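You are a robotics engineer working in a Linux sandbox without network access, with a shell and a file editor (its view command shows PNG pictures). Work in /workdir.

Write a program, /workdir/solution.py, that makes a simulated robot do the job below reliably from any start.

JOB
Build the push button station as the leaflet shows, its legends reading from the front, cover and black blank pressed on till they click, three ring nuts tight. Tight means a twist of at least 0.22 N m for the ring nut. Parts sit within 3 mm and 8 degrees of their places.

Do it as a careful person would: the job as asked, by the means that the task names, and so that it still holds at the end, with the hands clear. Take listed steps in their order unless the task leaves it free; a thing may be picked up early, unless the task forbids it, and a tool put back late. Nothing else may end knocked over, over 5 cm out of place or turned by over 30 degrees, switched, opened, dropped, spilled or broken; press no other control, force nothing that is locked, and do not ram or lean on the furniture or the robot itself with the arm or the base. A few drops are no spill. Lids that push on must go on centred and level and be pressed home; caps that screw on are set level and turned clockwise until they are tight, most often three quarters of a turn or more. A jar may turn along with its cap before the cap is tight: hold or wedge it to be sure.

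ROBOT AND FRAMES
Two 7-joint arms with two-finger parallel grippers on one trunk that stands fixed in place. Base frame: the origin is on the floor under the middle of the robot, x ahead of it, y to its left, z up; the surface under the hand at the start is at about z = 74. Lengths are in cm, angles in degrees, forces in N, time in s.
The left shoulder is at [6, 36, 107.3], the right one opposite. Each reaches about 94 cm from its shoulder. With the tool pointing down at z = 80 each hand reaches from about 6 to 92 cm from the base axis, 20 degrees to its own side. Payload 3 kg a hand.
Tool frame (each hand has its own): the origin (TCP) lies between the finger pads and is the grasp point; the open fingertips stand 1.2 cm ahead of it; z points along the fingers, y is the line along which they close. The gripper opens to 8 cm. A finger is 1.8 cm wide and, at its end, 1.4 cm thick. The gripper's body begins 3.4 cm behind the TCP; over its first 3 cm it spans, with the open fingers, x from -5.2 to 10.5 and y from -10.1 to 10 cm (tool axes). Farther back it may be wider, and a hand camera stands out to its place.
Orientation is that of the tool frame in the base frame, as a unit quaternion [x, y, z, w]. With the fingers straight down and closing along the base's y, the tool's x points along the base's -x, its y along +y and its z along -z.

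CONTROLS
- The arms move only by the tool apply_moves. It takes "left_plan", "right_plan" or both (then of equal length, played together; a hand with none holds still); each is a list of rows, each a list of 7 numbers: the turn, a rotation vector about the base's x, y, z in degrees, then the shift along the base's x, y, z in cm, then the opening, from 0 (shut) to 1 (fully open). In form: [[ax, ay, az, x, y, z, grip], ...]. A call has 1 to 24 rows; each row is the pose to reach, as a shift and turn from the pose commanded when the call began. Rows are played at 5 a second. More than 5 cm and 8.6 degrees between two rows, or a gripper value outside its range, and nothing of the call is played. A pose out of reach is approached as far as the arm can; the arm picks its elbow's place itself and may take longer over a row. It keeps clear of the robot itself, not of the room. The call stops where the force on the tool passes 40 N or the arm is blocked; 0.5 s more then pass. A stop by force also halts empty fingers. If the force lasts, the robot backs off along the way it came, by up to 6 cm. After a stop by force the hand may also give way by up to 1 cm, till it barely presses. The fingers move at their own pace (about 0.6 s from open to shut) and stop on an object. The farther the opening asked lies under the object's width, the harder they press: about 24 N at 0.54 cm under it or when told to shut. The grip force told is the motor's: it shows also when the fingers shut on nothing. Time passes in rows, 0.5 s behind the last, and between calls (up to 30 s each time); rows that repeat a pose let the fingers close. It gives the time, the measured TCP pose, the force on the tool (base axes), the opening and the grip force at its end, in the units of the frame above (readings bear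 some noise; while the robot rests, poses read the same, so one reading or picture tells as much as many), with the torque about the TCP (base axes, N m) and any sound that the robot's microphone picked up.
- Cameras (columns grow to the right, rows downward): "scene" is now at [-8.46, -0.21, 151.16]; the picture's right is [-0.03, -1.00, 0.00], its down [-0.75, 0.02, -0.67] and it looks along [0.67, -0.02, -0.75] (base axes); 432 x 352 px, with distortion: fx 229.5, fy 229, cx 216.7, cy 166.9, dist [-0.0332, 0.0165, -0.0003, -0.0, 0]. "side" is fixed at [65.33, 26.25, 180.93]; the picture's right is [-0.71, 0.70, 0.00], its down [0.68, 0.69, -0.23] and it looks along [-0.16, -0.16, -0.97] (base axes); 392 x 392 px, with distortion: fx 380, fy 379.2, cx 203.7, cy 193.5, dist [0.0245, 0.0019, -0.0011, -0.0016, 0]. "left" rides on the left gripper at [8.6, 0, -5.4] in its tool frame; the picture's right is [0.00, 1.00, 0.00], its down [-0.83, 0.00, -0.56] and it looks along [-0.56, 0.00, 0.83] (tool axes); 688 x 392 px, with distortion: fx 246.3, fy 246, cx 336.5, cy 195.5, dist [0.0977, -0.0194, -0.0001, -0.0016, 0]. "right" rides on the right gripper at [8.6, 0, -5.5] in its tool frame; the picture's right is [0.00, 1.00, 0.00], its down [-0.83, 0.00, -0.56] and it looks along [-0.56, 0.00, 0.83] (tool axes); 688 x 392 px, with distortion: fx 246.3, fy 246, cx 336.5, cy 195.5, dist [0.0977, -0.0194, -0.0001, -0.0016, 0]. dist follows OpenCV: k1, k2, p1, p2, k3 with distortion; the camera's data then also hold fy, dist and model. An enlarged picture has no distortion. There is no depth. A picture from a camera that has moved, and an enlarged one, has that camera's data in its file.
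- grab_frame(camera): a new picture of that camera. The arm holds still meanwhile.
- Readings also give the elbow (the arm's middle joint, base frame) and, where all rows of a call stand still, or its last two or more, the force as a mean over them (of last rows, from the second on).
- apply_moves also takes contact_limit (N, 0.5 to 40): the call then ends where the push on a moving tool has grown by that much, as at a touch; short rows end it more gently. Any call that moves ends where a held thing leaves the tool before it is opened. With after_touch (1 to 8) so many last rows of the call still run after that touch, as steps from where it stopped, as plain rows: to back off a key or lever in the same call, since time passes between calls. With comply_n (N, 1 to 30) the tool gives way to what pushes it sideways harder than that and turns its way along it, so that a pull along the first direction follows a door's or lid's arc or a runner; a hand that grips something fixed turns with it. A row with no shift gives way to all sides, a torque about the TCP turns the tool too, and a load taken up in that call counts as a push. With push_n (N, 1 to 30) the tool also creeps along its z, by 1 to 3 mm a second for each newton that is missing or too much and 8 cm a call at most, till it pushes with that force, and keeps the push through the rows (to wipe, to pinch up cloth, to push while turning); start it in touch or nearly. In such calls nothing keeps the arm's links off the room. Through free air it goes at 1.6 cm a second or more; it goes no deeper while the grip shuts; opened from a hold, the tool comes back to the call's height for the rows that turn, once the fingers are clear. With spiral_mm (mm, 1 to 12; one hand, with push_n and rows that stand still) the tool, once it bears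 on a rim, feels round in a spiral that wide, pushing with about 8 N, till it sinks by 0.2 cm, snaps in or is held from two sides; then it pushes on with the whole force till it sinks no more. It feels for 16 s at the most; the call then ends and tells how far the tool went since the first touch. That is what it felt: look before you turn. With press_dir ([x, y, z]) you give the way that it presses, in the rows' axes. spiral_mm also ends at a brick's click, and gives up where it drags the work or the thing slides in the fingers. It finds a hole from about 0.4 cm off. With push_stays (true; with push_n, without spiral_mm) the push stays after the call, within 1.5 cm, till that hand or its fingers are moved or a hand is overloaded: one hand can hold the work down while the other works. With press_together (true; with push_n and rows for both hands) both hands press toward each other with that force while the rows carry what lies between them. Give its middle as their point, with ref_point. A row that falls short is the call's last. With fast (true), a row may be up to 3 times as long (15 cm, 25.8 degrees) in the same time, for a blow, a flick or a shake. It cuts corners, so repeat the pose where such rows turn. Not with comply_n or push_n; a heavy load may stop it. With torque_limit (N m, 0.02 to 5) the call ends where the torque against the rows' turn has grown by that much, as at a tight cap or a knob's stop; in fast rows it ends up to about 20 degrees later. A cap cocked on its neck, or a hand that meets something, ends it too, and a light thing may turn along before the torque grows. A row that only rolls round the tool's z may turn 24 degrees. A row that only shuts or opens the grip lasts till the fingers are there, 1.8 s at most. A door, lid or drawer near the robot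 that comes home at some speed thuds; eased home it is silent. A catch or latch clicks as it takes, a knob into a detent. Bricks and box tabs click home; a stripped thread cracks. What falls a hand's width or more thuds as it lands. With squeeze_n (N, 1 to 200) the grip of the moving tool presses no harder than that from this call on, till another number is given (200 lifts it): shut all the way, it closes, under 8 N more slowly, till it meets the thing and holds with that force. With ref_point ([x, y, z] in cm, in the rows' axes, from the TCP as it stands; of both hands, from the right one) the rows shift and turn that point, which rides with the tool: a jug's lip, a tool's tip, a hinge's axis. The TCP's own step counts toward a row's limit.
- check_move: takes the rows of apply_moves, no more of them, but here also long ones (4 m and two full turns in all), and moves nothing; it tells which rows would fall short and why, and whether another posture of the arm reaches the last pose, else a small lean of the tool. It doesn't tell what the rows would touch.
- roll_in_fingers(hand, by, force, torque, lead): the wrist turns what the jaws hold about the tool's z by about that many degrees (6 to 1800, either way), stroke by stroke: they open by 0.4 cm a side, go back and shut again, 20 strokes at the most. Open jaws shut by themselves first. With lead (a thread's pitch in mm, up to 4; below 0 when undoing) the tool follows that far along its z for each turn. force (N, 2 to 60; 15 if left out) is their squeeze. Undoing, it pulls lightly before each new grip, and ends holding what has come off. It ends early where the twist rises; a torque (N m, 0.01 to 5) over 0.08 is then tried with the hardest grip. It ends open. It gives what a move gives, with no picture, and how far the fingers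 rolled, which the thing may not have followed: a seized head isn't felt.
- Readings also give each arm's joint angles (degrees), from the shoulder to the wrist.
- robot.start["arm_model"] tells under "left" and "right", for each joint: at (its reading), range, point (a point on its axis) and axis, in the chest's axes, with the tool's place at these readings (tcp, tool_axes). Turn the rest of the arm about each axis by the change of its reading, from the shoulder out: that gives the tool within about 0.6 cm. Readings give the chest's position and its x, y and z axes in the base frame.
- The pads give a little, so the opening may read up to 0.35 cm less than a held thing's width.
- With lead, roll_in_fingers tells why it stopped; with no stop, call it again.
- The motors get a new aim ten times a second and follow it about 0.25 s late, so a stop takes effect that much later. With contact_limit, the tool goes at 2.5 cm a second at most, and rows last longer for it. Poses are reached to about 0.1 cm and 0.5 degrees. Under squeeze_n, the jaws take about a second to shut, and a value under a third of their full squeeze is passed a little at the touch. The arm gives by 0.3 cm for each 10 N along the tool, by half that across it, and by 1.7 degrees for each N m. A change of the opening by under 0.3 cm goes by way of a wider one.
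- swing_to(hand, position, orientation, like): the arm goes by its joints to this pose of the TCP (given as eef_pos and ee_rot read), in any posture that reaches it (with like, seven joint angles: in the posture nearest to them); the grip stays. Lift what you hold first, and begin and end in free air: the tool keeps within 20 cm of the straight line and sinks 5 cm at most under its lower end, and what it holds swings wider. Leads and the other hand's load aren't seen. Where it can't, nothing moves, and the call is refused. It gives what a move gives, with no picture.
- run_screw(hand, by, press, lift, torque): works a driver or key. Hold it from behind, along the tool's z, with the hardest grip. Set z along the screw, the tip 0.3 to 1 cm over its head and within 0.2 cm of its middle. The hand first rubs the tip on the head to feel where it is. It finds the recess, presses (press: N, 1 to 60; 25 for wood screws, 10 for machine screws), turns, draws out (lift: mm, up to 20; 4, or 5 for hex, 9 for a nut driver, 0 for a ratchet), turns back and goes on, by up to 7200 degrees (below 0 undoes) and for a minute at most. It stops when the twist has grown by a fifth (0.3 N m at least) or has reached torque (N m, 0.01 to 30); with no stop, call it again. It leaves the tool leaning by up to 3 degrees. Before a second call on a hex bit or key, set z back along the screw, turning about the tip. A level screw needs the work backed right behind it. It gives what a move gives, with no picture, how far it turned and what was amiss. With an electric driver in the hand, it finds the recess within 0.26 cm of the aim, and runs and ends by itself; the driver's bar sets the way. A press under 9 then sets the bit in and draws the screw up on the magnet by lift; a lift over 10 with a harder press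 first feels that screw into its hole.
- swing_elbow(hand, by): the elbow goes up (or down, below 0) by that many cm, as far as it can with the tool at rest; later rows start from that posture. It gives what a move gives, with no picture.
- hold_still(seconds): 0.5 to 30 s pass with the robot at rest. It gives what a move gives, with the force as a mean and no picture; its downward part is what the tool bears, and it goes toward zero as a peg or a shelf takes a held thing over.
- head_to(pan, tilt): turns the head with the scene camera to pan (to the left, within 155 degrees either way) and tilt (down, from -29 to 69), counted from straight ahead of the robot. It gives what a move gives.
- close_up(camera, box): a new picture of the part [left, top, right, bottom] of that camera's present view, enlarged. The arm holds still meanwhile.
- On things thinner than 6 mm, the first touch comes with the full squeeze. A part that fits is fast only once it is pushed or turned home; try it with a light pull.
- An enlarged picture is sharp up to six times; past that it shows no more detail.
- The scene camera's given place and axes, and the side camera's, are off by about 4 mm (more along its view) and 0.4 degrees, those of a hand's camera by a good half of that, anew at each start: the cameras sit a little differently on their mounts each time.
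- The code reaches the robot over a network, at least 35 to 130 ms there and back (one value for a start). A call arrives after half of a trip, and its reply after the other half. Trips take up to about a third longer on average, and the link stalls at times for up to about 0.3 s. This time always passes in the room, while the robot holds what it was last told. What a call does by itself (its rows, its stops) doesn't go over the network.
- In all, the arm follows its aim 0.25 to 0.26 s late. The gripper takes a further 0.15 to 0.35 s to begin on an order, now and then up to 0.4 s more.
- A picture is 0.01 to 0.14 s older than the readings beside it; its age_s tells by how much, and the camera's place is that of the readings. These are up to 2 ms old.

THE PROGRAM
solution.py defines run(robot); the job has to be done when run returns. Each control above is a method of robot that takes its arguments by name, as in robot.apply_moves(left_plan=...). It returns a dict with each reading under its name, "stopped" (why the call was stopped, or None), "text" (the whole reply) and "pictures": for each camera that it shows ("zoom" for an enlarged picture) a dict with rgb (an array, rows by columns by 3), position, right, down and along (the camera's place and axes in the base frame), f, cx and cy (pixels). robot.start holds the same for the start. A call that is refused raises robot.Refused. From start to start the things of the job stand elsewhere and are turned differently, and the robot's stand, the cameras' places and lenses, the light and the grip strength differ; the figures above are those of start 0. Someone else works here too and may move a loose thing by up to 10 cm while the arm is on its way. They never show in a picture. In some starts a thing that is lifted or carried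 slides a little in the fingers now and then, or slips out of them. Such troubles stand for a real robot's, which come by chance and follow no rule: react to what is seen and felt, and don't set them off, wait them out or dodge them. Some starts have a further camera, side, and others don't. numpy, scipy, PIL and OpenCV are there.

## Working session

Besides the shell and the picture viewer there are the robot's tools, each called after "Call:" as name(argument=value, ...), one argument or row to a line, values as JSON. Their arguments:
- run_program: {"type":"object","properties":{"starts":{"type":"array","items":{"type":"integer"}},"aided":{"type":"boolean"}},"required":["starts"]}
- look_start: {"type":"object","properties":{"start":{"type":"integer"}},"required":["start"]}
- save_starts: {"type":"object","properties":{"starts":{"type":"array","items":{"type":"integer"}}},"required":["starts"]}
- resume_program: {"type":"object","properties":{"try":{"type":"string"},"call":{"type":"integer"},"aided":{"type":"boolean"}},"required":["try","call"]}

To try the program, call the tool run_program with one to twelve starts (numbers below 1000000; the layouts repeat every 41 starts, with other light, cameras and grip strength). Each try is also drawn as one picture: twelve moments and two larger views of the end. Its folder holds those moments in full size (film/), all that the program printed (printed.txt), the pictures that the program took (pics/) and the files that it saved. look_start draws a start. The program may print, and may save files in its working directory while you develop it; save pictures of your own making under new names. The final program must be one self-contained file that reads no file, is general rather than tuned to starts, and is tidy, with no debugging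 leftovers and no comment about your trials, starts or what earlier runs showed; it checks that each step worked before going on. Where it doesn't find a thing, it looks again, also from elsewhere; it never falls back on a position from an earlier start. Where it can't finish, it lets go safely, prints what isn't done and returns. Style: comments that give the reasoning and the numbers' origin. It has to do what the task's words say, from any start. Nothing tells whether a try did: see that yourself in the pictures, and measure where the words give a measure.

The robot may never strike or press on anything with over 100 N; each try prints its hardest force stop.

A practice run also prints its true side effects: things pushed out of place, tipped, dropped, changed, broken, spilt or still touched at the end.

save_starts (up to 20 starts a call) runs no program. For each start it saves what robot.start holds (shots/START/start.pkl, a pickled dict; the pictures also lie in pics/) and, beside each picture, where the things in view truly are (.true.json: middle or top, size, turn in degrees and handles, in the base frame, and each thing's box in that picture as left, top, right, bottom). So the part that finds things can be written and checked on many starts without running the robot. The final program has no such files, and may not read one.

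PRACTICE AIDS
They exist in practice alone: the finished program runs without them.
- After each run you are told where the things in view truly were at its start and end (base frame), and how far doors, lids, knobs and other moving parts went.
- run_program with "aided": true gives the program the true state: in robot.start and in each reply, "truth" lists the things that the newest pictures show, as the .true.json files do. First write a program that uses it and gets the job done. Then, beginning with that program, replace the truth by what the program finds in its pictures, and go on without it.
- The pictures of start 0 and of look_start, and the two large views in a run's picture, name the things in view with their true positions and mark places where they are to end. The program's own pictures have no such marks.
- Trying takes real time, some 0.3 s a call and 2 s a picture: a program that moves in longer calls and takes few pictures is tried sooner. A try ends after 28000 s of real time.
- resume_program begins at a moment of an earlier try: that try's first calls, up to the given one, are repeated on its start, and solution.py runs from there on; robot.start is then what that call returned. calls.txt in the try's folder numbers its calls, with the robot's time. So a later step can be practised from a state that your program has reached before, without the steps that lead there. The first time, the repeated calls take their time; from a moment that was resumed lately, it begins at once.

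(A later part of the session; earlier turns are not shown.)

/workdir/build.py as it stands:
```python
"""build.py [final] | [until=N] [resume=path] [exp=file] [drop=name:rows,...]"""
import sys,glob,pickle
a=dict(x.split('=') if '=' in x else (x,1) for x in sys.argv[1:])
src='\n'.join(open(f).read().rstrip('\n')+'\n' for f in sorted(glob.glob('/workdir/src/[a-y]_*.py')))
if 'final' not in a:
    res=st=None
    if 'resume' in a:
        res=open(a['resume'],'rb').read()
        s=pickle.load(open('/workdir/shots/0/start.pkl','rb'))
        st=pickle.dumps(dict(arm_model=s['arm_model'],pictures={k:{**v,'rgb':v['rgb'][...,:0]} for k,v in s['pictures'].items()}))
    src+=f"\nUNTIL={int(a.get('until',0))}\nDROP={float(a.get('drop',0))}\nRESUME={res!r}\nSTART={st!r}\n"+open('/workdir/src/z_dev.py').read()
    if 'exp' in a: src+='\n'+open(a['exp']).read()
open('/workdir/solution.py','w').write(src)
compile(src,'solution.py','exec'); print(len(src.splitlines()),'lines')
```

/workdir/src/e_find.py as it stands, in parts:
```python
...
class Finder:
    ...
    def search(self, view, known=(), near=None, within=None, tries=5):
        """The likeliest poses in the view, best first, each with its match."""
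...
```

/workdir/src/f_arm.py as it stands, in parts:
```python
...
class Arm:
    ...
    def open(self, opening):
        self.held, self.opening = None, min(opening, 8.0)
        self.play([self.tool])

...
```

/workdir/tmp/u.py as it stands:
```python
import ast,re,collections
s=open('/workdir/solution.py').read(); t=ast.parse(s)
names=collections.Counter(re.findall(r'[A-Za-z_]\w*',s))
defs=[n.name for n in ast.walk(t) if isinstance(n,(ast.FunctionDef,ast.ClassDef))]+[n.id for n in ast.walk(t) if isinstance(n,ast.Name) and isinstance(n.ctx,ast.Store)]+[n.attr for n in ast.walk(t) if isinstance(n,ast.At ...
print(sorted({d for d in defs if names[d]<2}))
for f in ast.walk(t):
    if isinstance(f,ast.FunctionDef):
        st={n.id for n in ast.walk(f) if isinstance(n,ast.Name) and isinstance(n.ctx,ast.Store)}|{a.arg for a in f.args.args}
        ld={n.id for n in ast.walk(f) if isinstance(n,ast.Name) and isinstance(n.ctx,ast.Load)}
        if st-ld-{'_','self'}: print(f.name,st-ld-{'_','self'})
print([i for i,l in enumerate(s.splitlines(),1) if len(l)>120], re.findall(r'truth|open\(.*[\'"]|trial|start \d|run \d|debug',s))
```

Call:
run_program(
  starts=[315,316,317,318,319,320,321,322,323,324,325,326],
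  aided=true,
)

```text
start 315: the program ran to its end; ended at 833 s after 445 calls; force stops 0; side effects: none; picture: runs/051_start315/film.png
truly, at the start (base frame, cm): white button operator middle [38.5, 15.9, 78.3], turned 69.0 degrees; white legend plate middle [34.0, -43.0, 75.9], turned -90.0 degrees; green button operator middle [44.4, 22.6, 77.4], turned -154.0 degrees; green legend plate middle [34.0, -50.0, 75.9], turned -90.0 degrees; red button operator middle [47.2, 8.0, 78.3], turned -133.0 degrees; red legend plate middle [34.0, -36.0, 75.9], turned -90.0 degrees; station cover middle [54.8, -18.0, 76.5], turned -90.0 degrees; ring nut middle [45.0, -37.5, 75.4], turned -90.0 degrees; ring nut middle [50.0, -43.7, 75.4], turned -90.0 degrees; ring nut middle [45.0, -49.9, 75.4], turned -90.0 degrees; black hole blank middle [54.9, 0.7, 75.7], turned -115.0 degrees; station box middle [43.0, -17.0, 76.8], turned -90.0 degrees; green kit board middle [44.0, -18.0, 75.0], turned -90.0 degrees; leaflet middle [81.1, -16.0, 87.3], turned -90.0 degrees
truly, at the end (base frame, cm): white button operator middle [42.5, -8.3, 79.0], turned -1.0 degrees; white legend plate middle [43.1, -8.3, 79.9], turned -90.0 degrees; green button operator middle [42.5, -14.8, 79.0], turned 178.0 degrees; green legend plate middle [43.1, -14.8, 79.9], turned -89.0 degrees; red button operator middle [42.5, -21.3, 79.0], turned 178.0 degrees; red legend plate middle [43.1, -21.3, 79.9], turned -91.0 degrees; station cover middle [42.9, -18.0, 79.1], turned -90.0 degrees; ring nut middle [42.5, -14.8, 80.6], turned 166.0 degrees; ring nut middle [42.5, -21.3, 80.6], turned -60.0 degrees; black hole blank middle [42.5, -27.8, 79.9], turned 155.0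 degrees; blue work shirt middle [56.7, -67.7, 78.4]
Setback: the green operator is hidden, or no longer where it was
The station is built.
t 832.6 wall 958

start 316: the program ran to its end; ended at 864 s after 460 calls; force stops 0; side effects: none; picture: runs/051_start316/film.png
truly, at the start (base frame, cm): white button operator middle [33.8, 23.5, 78.3], turned -173.0 degrees; white legend plate middle [34.0, -23.0, 75.9], turned -90.0 degrees; green button operator middle [35.9, 43.2, 77.4], turned 39.0 degrees; green legend plate middle [34.0, -30.0, 75.9], turned -90.0 degrees; red button operator middle [67.9, 29.3, 77.4], turned 114.0 degrees; red legend plate middle [34.0, -16.0, 75.9], turned -90.0 degrees; station cover middle [54.8, 2.0, 76.5], turned -90.0 degrees; ring nut middle [45.0, -17.5, 75.4], turned -90.0 degrees; ring nut middle [51.7, -23.9, 75.4], turned 0.0 degrees; ring nut middle [45.0, -29.9, 75.4], turned -90.0 degrees; black hole blank middle [53.5, 20.3, 75.7], turned 1.0 degrees; leaflet middle [78.8, -9.6, 87.3], turned -73.0 degrees; station box middle [43.0, 3.0, 76.8], turned -90.0 degrees; green kit board middle [44.0, 2.0, 75.0], turned -90.0 degrees
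truly, at the end (base frame, cm): white button operator middle [42.5, 11.8, 79.0], turned -92.0 degrees; white legend plate middle [43.1, 11.8, 79.9], turned -90.0 degrees; green button operator middle [42.4, 5.3, 79.0], turned -91.0 degrees; green legend plate middle [43.1, 5.3, 79.9], turned -90.0 degrees; red button operator middle [42.4, -1.2, 79.0], turned 89.0 degrees; red legend plate middle [43.1, -1.2, 79.9], turned -90.0 degrees; station cover middle [42.9, 2.0, 79.1], turned -90.0 degrees; ring nut middle [42.5, 11.8, 80.6], turned -58.0 degrees; ring nut middle [42.4, 5.3, 80.6], turned 79.0 degrees; ring nut middle [42.4, -1.2, 80.6], turned 168.0 degrees; black hole blank middle [42.4, -7.7, 79.9], turned -70.0 degrees; orange relay middle [51.9, -77.2, 77.7], turned -90.0 degrees; blue topped relay middle [51.9, -83.8, 77.7], turned -90.0 degrees; blue work shirt middle [56.7, -47.7, 78.4]; grey timer middle [58.5, -77.2, 77.9], turned -90.0 degrees
The station is built.
t 863.8 wall 920

start 317: the program ran to its end; ended at 849 s after 464 calls; force stops 0; side effects: none; picture: runs/051_start317/film.png
truly, at the start (base frame, cm): white button operator middle [33.3, 12.7, 78.3], turned -35.0 degrees; white legend plate middle [34.0, -43.0, 75.9], turned -90.0 degrees; green button operator middle [66.6, -17.9, 77.4], turned 171.0 degrees; green legend plate middle [34.0, -50.0, 75.9], turned -90.0 degrees; red button operator middle [33.7, -22.6, 78.3], turned 172.0 degrees; red legend plate middle [34.0, -36.0, 75.9], turned -90.0 degrees; station cover middle [54.8, -18.0, 76.5], turned -90.0 degrees; ring nut middle [45.0, -37.5, 75.4], turned -90.0 degrees; ring nut middle [50.0, -43.7, 75.4], turned -90.0 degrees;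 ring nut middle [45.0, -49.9, 75.4], turned -90.0 degrees; black hole blank middle [53.6, 2.8, 75.7], turned -117.0 degrees; station box middle [43.0, -17.0, 76.8], turned -90.0 degrees; green kit board middle [44.0, -18.0, 75.0], turned -90.0 degrees; leaflet middle [83.6, -16.4, 87.3], turned -91.0 degrees; blue work shirt middle [56.7, -67.7, 78.4]
truly, at the end (base frame, cm): white button operator middle [42.6, -8.2, 79.0], turned 178.0 degrees; white legend plate middle [43.2, -8.2, 79.9], turned -89.0 degrees; green button operator middle [42.5, -14.8, 79.0], turned 179.0 degrees; green legend plate middle [43.1, -14.7, 79.9], turned -89.0 degrees; red button operator middle [42.6, -21.2, 79.0], turned 178.0 degrees; red legend plate middle [43.2, -21.2, 79.9], turned -90.0 degrees; station cover middle [43.0, -18.0, 79.1], turned -90.0 degrees; ring nut middle [42.5, -14.8, 80.6], turned 169.0 degrees; ring nut middle [42.6, -21.2, 80.6], turned -148.0 degrees; ring nut middle [42.6, -8.2, 80.6], turned -149.0 degrees; black hole blank middle [42.6, -27.7, 79.9], turned 158.0 degrees; blue work shirt middle [56.7, -67.7, 78.4]
The station is built.
t 849.3 wall 942

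start 318: the program ran to its end; ended at 938 s after 519 calls; force stops 0; side effects: none; picture: runs/051_start318/film.png
truly, at the start (base frame, cm): white button operator middle [35.2, 34.9, 77.4], turned -86.0 degrees; white legend plate middle [34.0, -33.0, 75.9], turned -90.0 degrees; green button operator middle [49.2, 17.2, 78.3], turned -1.0 degrees; green legend plate middle [34.0, -40.0, 75.9], turned -90.0 degrees; red button operator middle [41.1, 26.4, 78.3], turned 19.0 degrees; red legend plate middle [34.0, -26.0, 75.9], turned -90.0 degrees; station cover middle [54.8, -8.0, 76.5], turned -90.0 degrees; ring nut middle [46.2, -27.6, 75.4], turned -23.0 degrees; ring nut middle [50.0, -33.7, 75.4], turned -90.0 degrees; ring nut middle [48.2, -39.9, 75.4], turned -135.0 degrees; black hole blank middle [55.0, 12.0, 75.7], turned -90.0 degrees; station box middle [43.0, -7.0, 76.8], turned -90.0 degrees; green kit board middle [44.0, -8.0, 75.0], turned -90.0 degrees; leaflet middle [83.3, 2.5, 87.3], turned -89.0 degrees; blue work shirt middle [56.7, -57.7, 78.4]
truly, at the end (base frame, cm): white button operator middle [42.5, 1.8, 79.0], turned 0.0 degrees; white legend plate middle [43.1, 1.8, 79.9], turned -90.0 degrees; green button operator middle [42.5, -4.7, 79.0], turned -2.0 degrees; green legend plate middle [43.1, -4.7, 79.9], turned -90.0 degrees; red button operator middle [42.5, -11.2, 79.0], turned -2.0 degrees; red legend plate middle [43.1, -11.2, 79.9], turned -90.0 degrees; station cover middle [42.9, -8.0, 79.1], turned -90.0 degrees; ring nut middle [42.5, -11.2, 80.6], turned -147.0 degrees; ring nut middle [42.5, -4.7, 80.6], turned -148.0 degrees; ring nut middle [42.5, 1.8, 80.6], turned 77.0 degrees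; black hole blank middle [42.5, -17.7, 79.9], turned -173.0 degrees; blue work shirt middle [56.7, -57.7, 78.4]; orange relay middle [51.9, -87.2, 77.7], turned -90.0 degrees
The station is built.
t 938.4 wall 969

start 319: the program ran to its end; ended at 846 s after 474 calls; force stops 0; side effects: none; picture: runs/051_start319/film.png
truly, at the start (base frame, cm): white button operator middle [33.2, 6.3, 78.3], turned 102.0 degrees; white legend plate middle [34.0, -23.0, 75.9], turned -90.0 degrees; green button operator middle [34.9, 23.4, 78.3], turned -79.0 degrees; green legend plate middle [34.0, -30.0, 75.9], turned -90.0 degrees; red button operator middle [59.6, 29.7, 78.3], turned -177.0 degrees; red legend plate middle [34.0, -16.0, 75.9], turned -90.0 degrees; station cover middle [54.8, 2.0, 76.5], turned -90.0 degrees; ring nut middle [45.0, -17.5, 75.4], turned -90.0 degrees; ring nut middle [50.0, -23.7, 75.4], turned -90.0 degrees; ring nut middle [45.0, -29.9, 75.4], turned -90.0 degrees; black hole blank middle [55.0, 22.0, 75.7], turned -90.0 degrees; station box middle [43.0, 3.0, 76.8], turned -90.0 degrees; green kit board middle [44.0, 2.0, 75.0], turned -90.0 degrees; blue work shirt middle [56.7, -47.7, 78.4]; leaflet middle [83.8, 6.5, 87.3], turned -100.0 degrees
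truly, at the end (base frame, cm): white button operator middle [42.6, 11.8, 79.0], turned 178.0 degrees; white legend plate middle [43.2, 11.8, 79.9], turned -90.0 degrees; green button operator middle [42.7, 5.3, 79.0], turned -90.0 degrees; green legend plate middle [43.2, 5.3, 79.9], turned -90.0 degrees; red button operator middle [42.6, -1.3, 79.0], turned 179.0 degrees; red legend plate middle [43.2, -1.2, 79.9], turned -90.0 degrees; station cover middle [43.0, 2.0, 79.1], turned -90.0 degrees; ring nut middle [42.7, 5.3, 80.6], turned -55.0 degrees; ring nut middle [42.6, 11.8, 80.6], turned -14.0 degrees; ring nut middle [42.6, -1.3, 80.6], turned 168.0 degrees; black hole blank middle [42.6, -7.7, 79.9], turned 175.0 degrees; orange relay middle [51.9, -77.2, 77.7], turned -90.0 degrees; blue topped relay middle [51.9, -83.8, 77.7], turned -90.0 degrees; blue work shirt middle [56.7, -47.7, 78.4]; grey timer middle [58.5, -77.2, 77.9], turned -90.0 degrees
The station is built.
t 846.4 wall 894

start 320: the program ran to its end; ended at 795 s after 451 calls; force stops 0; side effects: none; picture: runs/051_start320/film.png
truly, at the start (base frame, cm): white button operator middle [34.9, 4.6, 78.3], turned -29.0 degrees; white legend plate middle [34.0, -38.0, 75.9], turned -90.0 degrees; green button operator middle [38.5, 14.4, 78.3], turned 11.0 degrees; green legend plate middle [34.0, -45.0, 75.9], turned -90.0 degrees; red button operator middle [33.3, -3.9, 78.3], turned 45.0 degrees; red legend plate middle [34.0, -31.0, 75.9], turned -90.0 degrees; station cover middle [54.8, -13.0, 76.5], turned -90.0 degrees; ring nut middle [45.0, -32.5, 75.4], turned -90.0 degrees; ring nut middle [50.0, -38.7, 75.4], turned -90.0 degrees; ring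 nut middle [45.0, -44.9, 75.4], turned -90.0 degrees; black hole blank middle [56.3, 8.4, 75.7], turned -66.0 degrees; leaflet middle [75.7, -4.6, 87.3], turned -85.0 degrees; station box middle [43.0, -12.0, 76.8], turned -90.0 degrees; green kit board middle [44.0, -13.0, 75.0], turned -90.0 degrees; blue work shirt middle [56.7, -62.7, 78.4]
truly, at the end (base frame, cm): white button operator middle [42.5, -3.2, 79.0], turned -92.0 degrees; white legend plate middle [43.1, -3.2, 79.9], turned -90.0 degrees; green button operator middle [42.5, -9.7, 79.0], turned -2.0 degrees; green legend plate middle [43.1, -9.7, 79.9], turned -90.0 degrees; red button operator middle [42.5, -16.2, 79.0], turned -2.0 degrees; red legend plate middle [43.0, -16.2, 79.9], turned -89.0 degrees; station cover middle [42.9, -13.0, 79.1], turned -90.0 degrees; ring nut middle [42.5, -9.7, 80.6], turned -150.0 degrees; ring nut middle [42.5, -3.2, 80.6], turned -102.0 degrees; ring nut middle [42.5, -16.2, 80.6], turned -59.0 degrees; black hole blank middle [42.5, -22.7, 79.9], turned -166.0 degrees; blue work shirt middle [56.7, -62.7, 78.4]
The station is built.
t 795.0 wall 899

start 321: the program ran to its end; ended at 1030 s after 548 calls; force stops 0; side effects: none; picture: runs/051_start321/film.png
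truly, at the start (base frame, cm): white button operator middle [63.4, 23.2, 78.3], turned 82.0 degrees; white legend plate middle [39.0, -28.0, 75.9], turned -90.0 degrees; green button operator middle [71.1, 17.3, 77.4], turned -10.0 degrees; green legend plate middle [39.0, -35.0, 75.9], turned -90.0 degrees; red button operator middle [39.5, 7.8, 78.3], turned 160.0 degrees; red legend plate middle [39.0, -21.0, 75.9], turned -90.0 degrees; station cover middle [59.8, -3.0, 76.5], turned -90.0 degrees; ring nut middle [49.3, -23.8, 75.4], turned 90.0 degrees; ring nut middle [55.7, -25.6, 75.4], turned 3.0 degrees; ring nut middle [49.7, -30.5, 75.4], turned 163.0 degrees; black hole blank middle [60.7, 14.3, 75.7], turned 5.0 degrees; station box middle [48.0, -2.0, 76.8], turned -90.0 degrees; green kit board middle [49.0, -3.0, 75.0], turned -90.0 degrees; leaflet middle [87.9, 7.1, 87.3], turned -98.0 degrees
truly, at the end (base frame, cm): white button operator middle [47.6, 6.7, 79.0], turned 178.0 degrees; white legend plate middle [48.2, 6.7, 79.9], turned -90.0 degrees; green button operator middle [47.6, 0.2, 79.0], turned -92.0 degrees; green legend plate middle [48.2, 0.2, 79.9], turned -90.0 degrees; red button operator middle [47.5, -6.2, 79.0], turned 89.0 degrees; red legend plate middle [48.1, -6.3, 79.9], turned -90.0 degrees; station cover middle [48.0, -3.0, 79.1], turned -90.0 degrees; ring nut middle [47.6, 0.2, 80.6], turned 32.0 degrees; ring nut middle [47.6, 6.7, 80.6], turned 122.0 degrees; ring nut middle [47.5, -6.2, 80.6], turned 123.0 degrees; black hole blank middle [47.6, -12.8, 79.9], turned -148.0 degrees; orange relay middle [56.9, -82.2, 77.7], turned -90.0 degrees; blue work shirt middle [61.7, -52.7, 78.4]
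Setback: the green operator is hidden, or no longer where it was
Setback: the blank slipped out of the fingers
The station is built.
t 1030.0 wall 1064

start 322: the program ran to its end; ended at 1157 s after 585 calls; force stops 0; side effects: none; picture: runs/051_start322/film.png
truly, at the start (base frame, cm): white button operator middle [25.6, 14.2, 77.9], turned 49.0 degrees; white legend plate middle [34.0, -33.0, 75.9], turned -90.0 degrees; green button operator middle [39.4, 33.4, 75.9], turned 150.0 degrees; green legend plate middle [34.0, -40.0, 75.9], turned -90.0 degrees; red button operator middle [65.3, 16.6, 77.4], turned 81.0 degrees; red legend plate middle [34.0, -26.0, 75.9], turned -90.0 degrees; station cover middle [54.8, -8.0, 76.5], turned -90.0 degrees; ring nut middle [45.0, -27.5, 75.4], turned -90.0 degrees; ring nut middle [50.4, -30.3, 75.4], turned -11.0 degrees; ring nut middle [44.7, -37.6, 75.4], turned 39.0 degrees; black hole blank middle [55.0, 12.0, 75.7], turned -90.0 degrees; leaflet middle [83.4, -5.1, 87.3], turned -92.0 degrees; station box middle [43.0, -7.0, 76.8], turned -90.0 degrees; green kit board middle [44.0, -8.0, 75.0], turned -90.0 degrees; blue work shirt middle [56.7, -57.7, 78.4]
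truly, at the end (base frame, cm): white button operator middle [42.6, 1.7, 79.0], turned 88.0 degrees; white legend plate middle [43.2, 1.7, 79.9], turned -90.0 degrees; green button operator middle [42.5, -4.8, 79.0], turned -92.0 degrees; green legend plate middle [43.1, -4.8, 79.9], turned -91.0 degrees; red button operator middle [42.5, -11.3, 79.0], turned -2.0 degrees; red legend plate middle [43.1, -11.3, 79.9], turned -91.0 degrees; station cover middle [42.9, -8.0, 79.1], turned -90.0 degrees; ring nut middle [42.5, -4.8, 80.6], turned 166.0 degrees; ring nut middle [42.5, -11.3, 80.6], turned -116.0 degrees; ring nut middle [42.6, 1.7, 80.6], turned 120.0 degrees; black hole blank middle [42.5, -17.8, 79.9], turned 167.0 degrees; blue work shirt middle [56.7, -57.7, 78.4]; orange relay middle [51.9, -87.2, 77.7], turned -90.0 degrees
Setback: the green operator is hidden, or no longer where it was
Setback: the red operator slipped out of the fingers
Setback: the red operator slipped out of the fingers
The station is built.
t 1157.2 wall 1159

start 323: the program ran to its end; ended at 1012 s after 540 calls; force stops 0; side effects: none; picture: runs/051_start323/film.png
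truly, at the start (base frame, cm): white button operator middle [29.5, 6.5, 78.3], turned 87.0 degrees; white legend plate middle [34.0, -28.0, 75.9], turned -90.0 degrees; green button operator middle [55.8, 39.5, 77.4], turned -135.0 degrees; green legend plate middle [34.0, -35.0, 75.9], turned -90.0 degrees; red button operator middle [30.3, 0.9, 78.3], turned 19.0 degrees; red legend plate middle [34.0, -21.0, 75.9], turned -90.0 degrees; station cover middle [54.8, -3.0, 76.5], turned -90.0 degrees; ring nut middle [45.0, -22.5, 75.4], turned -90.0 degrees; ring nut middle [50.0, -28.7, 75.4], turned -90.0 degrees; ring nut middle [43.2, -32.9, 75.4], turned -67.0 degrees; black hole blank middle [55.0, 17.0, 75.7], turned -90.0 degrees; station box middle [43.0, -2.0, 76.8], turned -90.0 degrees; green kit board middle [44.0, -3.0, 75.0], turned -90.0 degrees; leaflet middle [82.7, -12.7, 87.3], turned -109.0 degrees
truly, at the end (base frame, cm): white button operator middle [42.6, 6.8, 79.0], turned 178.0 degrees; white legend plate middle [43.2, 6.8, 79.9], turned -90.0 degrees; green button operator middle [42.6, 0.3, 79.0], turned 178.0 degrees; green legend plate middle [43.2, 0.3, 79.9], turned -90.0 degrees; red button operator middle [42.5, -6.2, 79.0], turned 88.0 degrees; red legend plate middle [43.1, -6.2, 79.9], turned -91.0 degrees; station cover middle [43.0, -3.0, 79.1], turned -90.0 degrees; ring nut middle [42.6, 0.3, 80.6], turned -59.0 degrees; ring nut middle [42.6, 6.8, 80.6], turned -12.0 degrees; ring nut middle [42.5, -6.2, 80.6], turned -102.0 degrees; black hole blank middle [42.5, -12.7, 79.9], turned -175.0 degrees; blue work shirt middle [56.7, -52.7, 78.4]; orange relay middle [51.9, -82.2, 77.7], turned -90.0 degrees; blue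 topped relay middle [51.9, -88.8, 77.7], turned -90.0 degrees; grey timer middle [58.5, -82.2, 77.9], turned -90.0 degrees
Setback: the green operator slipped out of the fingers
Setback: the red operator slipped out of the fingers
Setback: a finger met something on the way to the red operator
The station is built.
t 1012.2 wall 1103

start 324: the program ran to its end; ended at 879 s after 490 calls; force stops 0; side effects: none; picture: runs/051_start324/film.png
truly, at the start (base frame, cm): white button operator middle [52.7, 32.1, 78.3], turned 99.0 degrees; white legend plate middle [44.0, -23.0, 75.9], turned -90.0 degrees; green button operator middle [78.9, 21.5, 77.4], turned 71.0 degrees; green legend plate middle [44.0, -30.0, 75.9], turned -90.0 degrees; red button operator middle [62.6, 44.4, 77.4], turned -88.0 degrees; red legend plate middle [44.0, -16.0, 75.9], turned -90.0 degrees; station cover middle [64.8, 2.0, 76.5], turned -90.0 degrees; ring nut middle [55.0, -17.5, 75.4], turned -90.0 degrees; ring nut middle [60.0, -23.7, 75.4], turned -90.0 degrees; ring nut middle [54.0, -29.2, 75.4], turned 54.0 degrees; black hole blank middle [65.0, 22.0, 75.7], turned -90.0 degrees; leaflet middle [89.3, -8.8, 87.3], turned -75.0 degrees; station box middle [53.0, 3.0, 76.8], turned -90.0 degrees; green kit board middle [54.0, 2.0, 75.0], turned -90.0 degrees; blue work shirt middle [66.7, -47.7, 78.4]
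truly, at the end (base frame, cm): white button operator middle [52.6, 11.8, 79.0], turned 178.0 degrees; white legend plate middle [53.2, 11.8, 79.9], turned -90.0 degrees; green button operator middle [52.6, 5.3, 79.0], turned 89.0 degrees; green legend plate middle [53.2, 5.3, 79.9], turned -90.0 degrees; red button operator middle [52.5, -1.2, 79.0], turned 179.0 degrees; red legend plate middle [53.2, -1.2, 79.9], turned -90.0 degrees; station cover middle [53.0, 2.1, 79.1], turned -90.0 degrees; ring nut middle [52.6, 5.3, 80.6], turned -147.0 degrees; ring nut middle [52.6, 11.8, 80.6], turned -12.0 degrees; ring nut middle [52.5, -1.2, 80.6], turned 80.0 degrees; black hole blank middle [52.6, -7.7, 79.9], turned -16.0 degrees; orange relay middle [61.9, -77.2, 77.7], turned -90.0 degrees
Setback: the green nut slipped out of the fingers
The station is built.
t 879.0 wall 977

start 325: the program ran to its end; ended at 980 s after 530 calls; force stops 0; side effects: none; picture: runs/051_start325/film.png
truly, at the start (base frame, cm): white button operator middle [28.4, -5.9, 78.3], turned 152.0 degrees; white legend plate middle [34.0, -28.0, 75.9], turned -90.0 degrees; green button operator middle [54.4, 32.1, 78.3], turned -62.0 degrees; green legend plate middle [34.0, -35.0, 75.9], turned -90.0 degrees; red button operator middle [25.7, 13.4, 77.4], turned 170.0 degrees; red legend plate middle [34.0, -21.0, 75.9], turned -90.0 degrees; station cover middle [54.8, -3.0, 76.5], turned -90.0 degrees; ring nut middle [45.0, -22.5, 75.4], turned -90.0 degrees; ring nut middle [51.6, -27.1, 75.4], turned -40.0 degrees; ring nut middle [45.0, -34.9, 75.4], turned -90.0 degrees; black hole blank middle [55.0, 17.0, 75.7], turned -90.0 degrees;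 leaflet middle [82.6, -9.6, 87.3], turned -87.0 degrees; green kit board middle [44.0, -3.0, 75.0], turned -90.0 degrees; station box middle [43.0, -2.0, 76.8], turned -90.0 degrees; blue work shirt middle [56.7, -52.7, 78.4]
truly, at the end (base frame, cm): white button operator middle [42.6, 6.8, 79.0], turned -91.0 degrees; white legend plate middle [43.2, 6.8, 79.9], turned -90.0 degrees; green button operator middle [42.7, 0.4, 79.0], turned -90.0 degrees; green legend plate middle [43.2, 0.3, 79.9], turned -90.0 degrees; red button operator middle [42.6, -6.2, 79.0], turned 178.0 degrees; red legend plate middle [43.2, -6.2, 79.9], turned -90.0 degrees; station cover middle [43.0, -2.9, 79.1], turned -90.0 degrees; ring nut middle [42.6, -6.2, 80.6], turned 167.0 degrees; ring nut middle [42.6, 6.8, 80.6], turned 32.0 degrees; ring nut middle [42.7, 0.4, 80.6], turned -11.0 degrees; black hole blank middle [42.6, -12.7, 79.9], turned 176.0 degrees; blue work shirt middle [56.7, -52.7, 78.4]; orange relay middle [51.9, -82.2, 77.7], turned -90.0 degrees; blue topped relay middle [51.9, -88.8, 77.7], turned -90.0 degrees; grey timer middle [58.5, -82.2, 77.9], turned -90.0 degrees
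Setback: the white operator slipped out of the fingers
The station is built.
t 980.1 wall 1130

start 326: the program ran to its end; ended at 1000 s after 540 calls; force stops 0; side effects: none; picture: runs/051_start326/film.png
truly, at the start (base frame, cm): white button operator middle [40.7, -4.9, 78.3], turned -92.0 degrees; white legend plate middle [44.0, -38.0, 75.9], turned -90.0 degrees; green button operator middle [56.9, 21.3, 78.3], turned 20.0 degrees; green legend plate middle [44.0, -45.0, 75.9], turned -90.0 degrees; red button operator middle [74.0, 8.3, 77.4], turned 13.0 degrees; red legend plate middle [44.0, -31.0, 75.9], turned -90.0 degrees; station cover middle [66.1, -20.5, 76.3], turned -98.0 degrees; ring nut middle [55.0, -32.5, 75.4], turned -90.0 degrees; ring nut middle [61.6, -36.1, 75.4], turned 142.0 degrees; ring nut middle [55.0, -44.9, 75.4], turned -90.0 degrees; black hole blank middle [66.0, 8.0, 75.7], turned 131.0 degrees; station box middle [53.0, -12.0, 76.8], turned -90.0 degrees; green kit board middle [54.0, -13.0, 75.0], turned -90.0 degrees
truly, at the end (base frame, cm): white button operator middle [52.6, -3.2, 79.0], turned 179.0 degrees; white legend plate middle [53.2, -3.2, 79.9], turned -91.0 degrees; green button operator middle [52.5, -9.7, 79.0], turned -1.0 degrees; green legend plate middle [53.2, -9.7, 79.9], turned -90.0 degrees; red button operator middle [52.5, -16.2, 79.0], turned -2.0 degrees; red legend plate middle [53.1, -16.2, 79.9], turned -90.0 degrees; station cover middle [53.0, -13.0, 79.1], turned -90.0 degrees; ring nut middle [52.6, -3.2, 80.6], turned -147.0 degrees; ring nut middle [52.5, -16.2, 80.6], turned 76.0 degrees; ring nut middle [52.5, -9.7, 80.6], turned 168.0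 degrees; black hole blank middle [52.5, -22.7, 79.9], turned 47.0 degrees
Setback: the green operator is hidden, or no longer where it was
Setback: the green plate slipped out of the fingers
The station is built.
t 1000.0 wall 1110
```

```bash
cd /workdir; cat > tmp/tq.py <<'E'
import re,sys
for run in sys.argv[1:]:
    print(run); seq=[]
    for l in open(f'runs/{run}/log.txt'):
        if 'FASTEN' in l and 'nut' in l: seq.append(l.split(']')[1].split('(')[0].strip()+':')
        m=re.search(r'(screw\.turn|tighten\.turn|tighten\.shut).* y(-?[\d.]+) l.*Tz (-?[\d.]+) w ([\d.]+)',l)
        if m: seq[-1]+={'screw.turn':f' T({m[2]},{m[3]}{"S" if "STOP" in l else ""})','tighten.shut':f' shut w{m[4]}|','tighten.turn':f' {round(float(m[3])*100)}'}[m[1]]
    print('\n'.join(seq))
E
python3 tmp/tq.py 051_start322 051_start315 | cut -c1-420; grep -A4 "SITS white nut" runs/051_start315/log.txt | sed 's/  */ /g' | cut -c1-170
```

```text
051_start322
FASTEN white nut right: T(-22.1,0.0) T(-17.8,0.01) T(-14.0,-0.03) T(-10.0,0.0) T(-23.9,0.02) T(-20.0,0.0) T(93.3,-0.04S) shut w3.73| 8 11 10 15 15 20 25 26 19 32 28 27 37
FASTEN green nut right: T(-52.4,0.05) T(-43.7,0.02) T(-39.9,-0.02) T(-36.0,0.03) T(-32.0,0.04) T(-51.1,0.0) T(3.2,-0.06S) shut w3.7| 13 13 20 22 21 27 26 16 21 36 43 43
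FASTEN red nut right: T(-77.7,-0.02) T(-67.7,-0.01) T(-63.7,0.05) T(-59.6,0.0) T(-55.5,0.04) T(-74.1,0.0) T(-55.4,-0.08S) shut w3.7| 12 11 12 19 19 21 26 28 29 31 40
051_start315
FASTEN white nut right: T(-55.5,-0.01) T(-50.4,0.02) T(-46.4,0.03) T(-42.1,-0.01) T(-38.4,-0.02) T(-57.1,-0.01) T(5.4,-0.08S) shut w3.69| 8 10 11 15 18 28 22 28 29 28 37 41
FASTEN green nut right: T(-94.8,-0.03) T(-85.5,0.01) T(-81.2,-0.01) T(-77.7,-0.02) T(-90.4,0.01) T(-86.4,0.04) T(-40.4,-0.12S) shut w3.69| 14 7 11 15 18 21 24 23 28 27 22 39 36
FASTEN red nut right: T(-43.8,0.0) T(-29.5,0.01) T(-25.8,-0.02) T(-21.8,0.0) T(-17.8,0.04) T(-13.9,0.02) T(3.9,-0.04S) shut w3.74| 10 10 16 16 17 24 25 17 24 25 34 34 39
[291 538s] SITS white nut right (wall 596)
[292 538s] picture v49 tool differs [ 0.01 -0.02 -0.01] 0.07
[292 538s] fit#119 see_station station v[49] q0.71 d[ 0.02 -0.02 0. ] r[ 0. -0. 0.37] -> [ 42.87 -18.1 74.9 ] h-0.1 t0.0 err [-0.03 -0.1 0. ] true y-90.0 t0
[292 538s] fit#120 best_fit white nut v[49] q0.62 d[0.04 0. 0.05] r[ 0.18 -0.15 -11. ] -> [42.52 -8.32 80.1 ] h123.6 t0.2 err [ 0.02 -0.02 0. ] true y-56.0 t0
[292 538s] fit#121 wide white nut v[49] q0.62 d[0.02 0. 0.1 ] r[ 0.35 -0.3 -10.9 ] -> [42.51 -8.32 80.15] h123.7 t0.5 err [ 0. -0.02 0.05] true y-56.0 t0
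```

View /workdir/runs/051_start315/film.png

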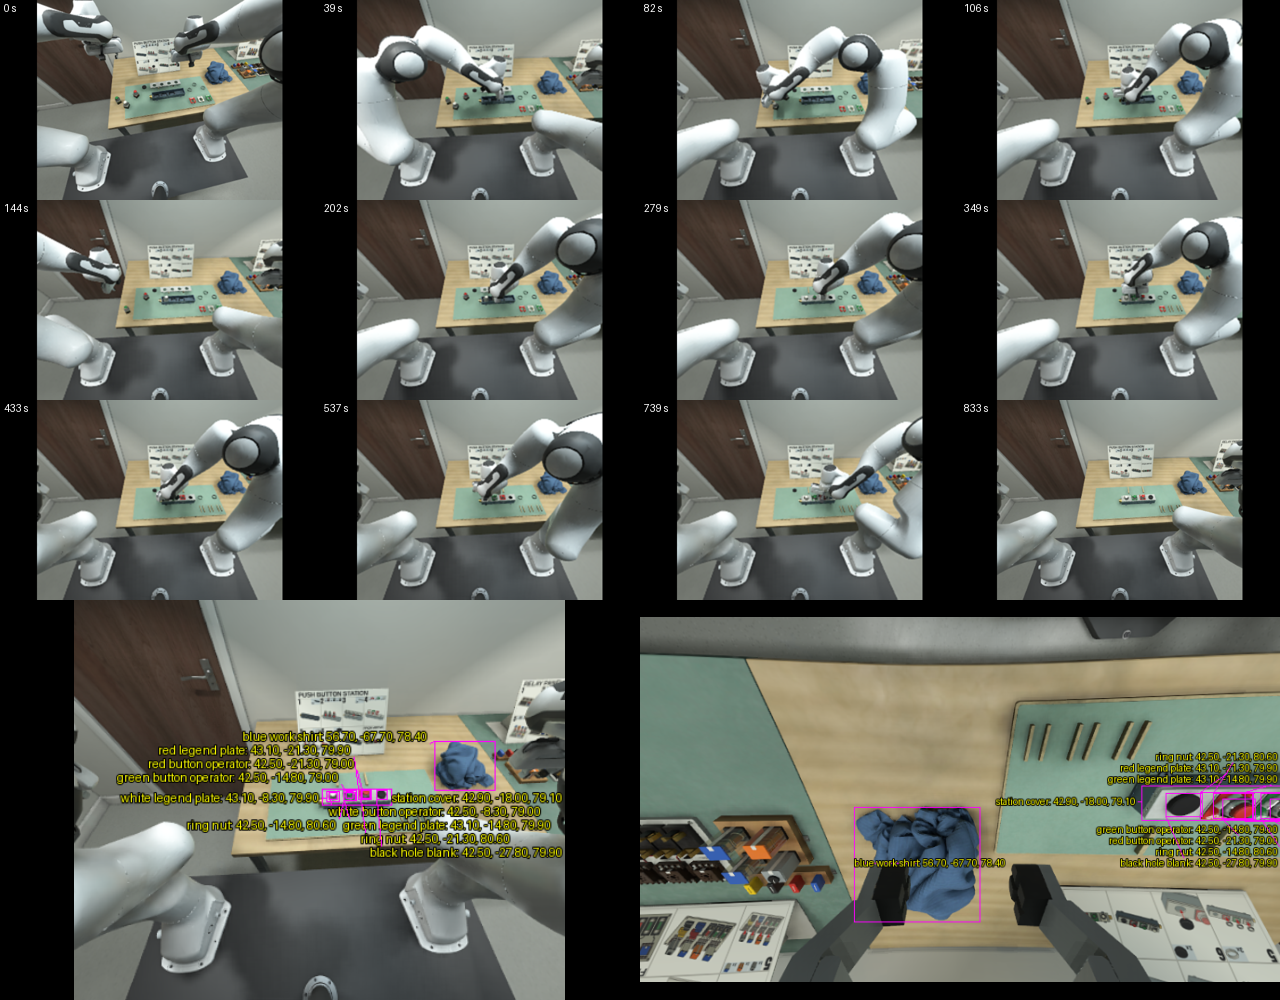

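```bash
cd /workdir && python3 build.py final && python3 tmp/u.py && wc solution.py && grep -n -i -E "truth|debug|open\(|pickle|start [0-9]|trial|earlier run|TODO|imwrite|save" solution.py | head -20; python3 -m py_compile solution.py && echo ok; diff <(cat old/solution_042.py) solution.py | head -120
```

```text
2107 lines
['__getattr__']
[] []
  2107  13840 112443 solution.py
1140:    def open(self, opening):
1622:                arm.open(arm.width + 1)
1953:        arm.open(arm.width + 0.1 + 2 * by)
2036:            arm.open(5.2)
ok
1032c1032
<         """How awkward these poses are. The arm is straight at 71 cm from shoulder to wrist."""
---
>         """How awkward these poses are. From shoulder to wrist, the arm is straight at 71 cm and folded up at 22."""
1034c1034,1035
<         effort = np.maximum(abs(stretch - 47) - 15, 0) / 3 + (roll / 100) ** 3 + tilt(T @ DOWN) / 12
---
>         effort = (np.maximum(abs(stretch - 47) - 15, 0) / 3 + 2 * np.maximum(27 - stretch, 0)
>                   + (roll / 100) ** 3 + tilt(T @ DOWN) / 12)
1055,1057c1056,1062
<         tool = self.tool
<         return {self.side + '_plan': [[*map(float, turn_between(tool, T)), *map(float, T[:3, 3] - tool[:3, 3]),
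<                                        self.opening / 8] for T in path]}
---
>         tool, rows, turn = self.tool, [], np.zeros(3)
>         for T in path:
>             # Past half a turn the rotation vector has to run on: flipped, it asks for the other way round.
>             short = turn_between(tool, T)
>             turn = min(short, short - 360 * unit(short), key=lambda way: norm(way - turn))
>             rows.append([*map(float, turn), *map(float, T[:3, 3] - tool[:3, 3]), self.opening / 8])
>         return {self.side + '_plan': rows}
1564a1570
>         self.trails = {name: [] for name in SEATS}      # places from which a part did not go straight to its seat
1655a1662
>                 self.trails[name].append(self.places[name][:3, 3])
1790c1797,1798
<             for place in [shun] * (shun is not None) + self.lain * int(tilt(attitude) > 60):
---
>             # Stops that have led nowhere are not made again.
>             for place in [shun] * (shun is not None) + self.lain * int(tilt(attitude) > 60) + self.trails[name][1:]:
```

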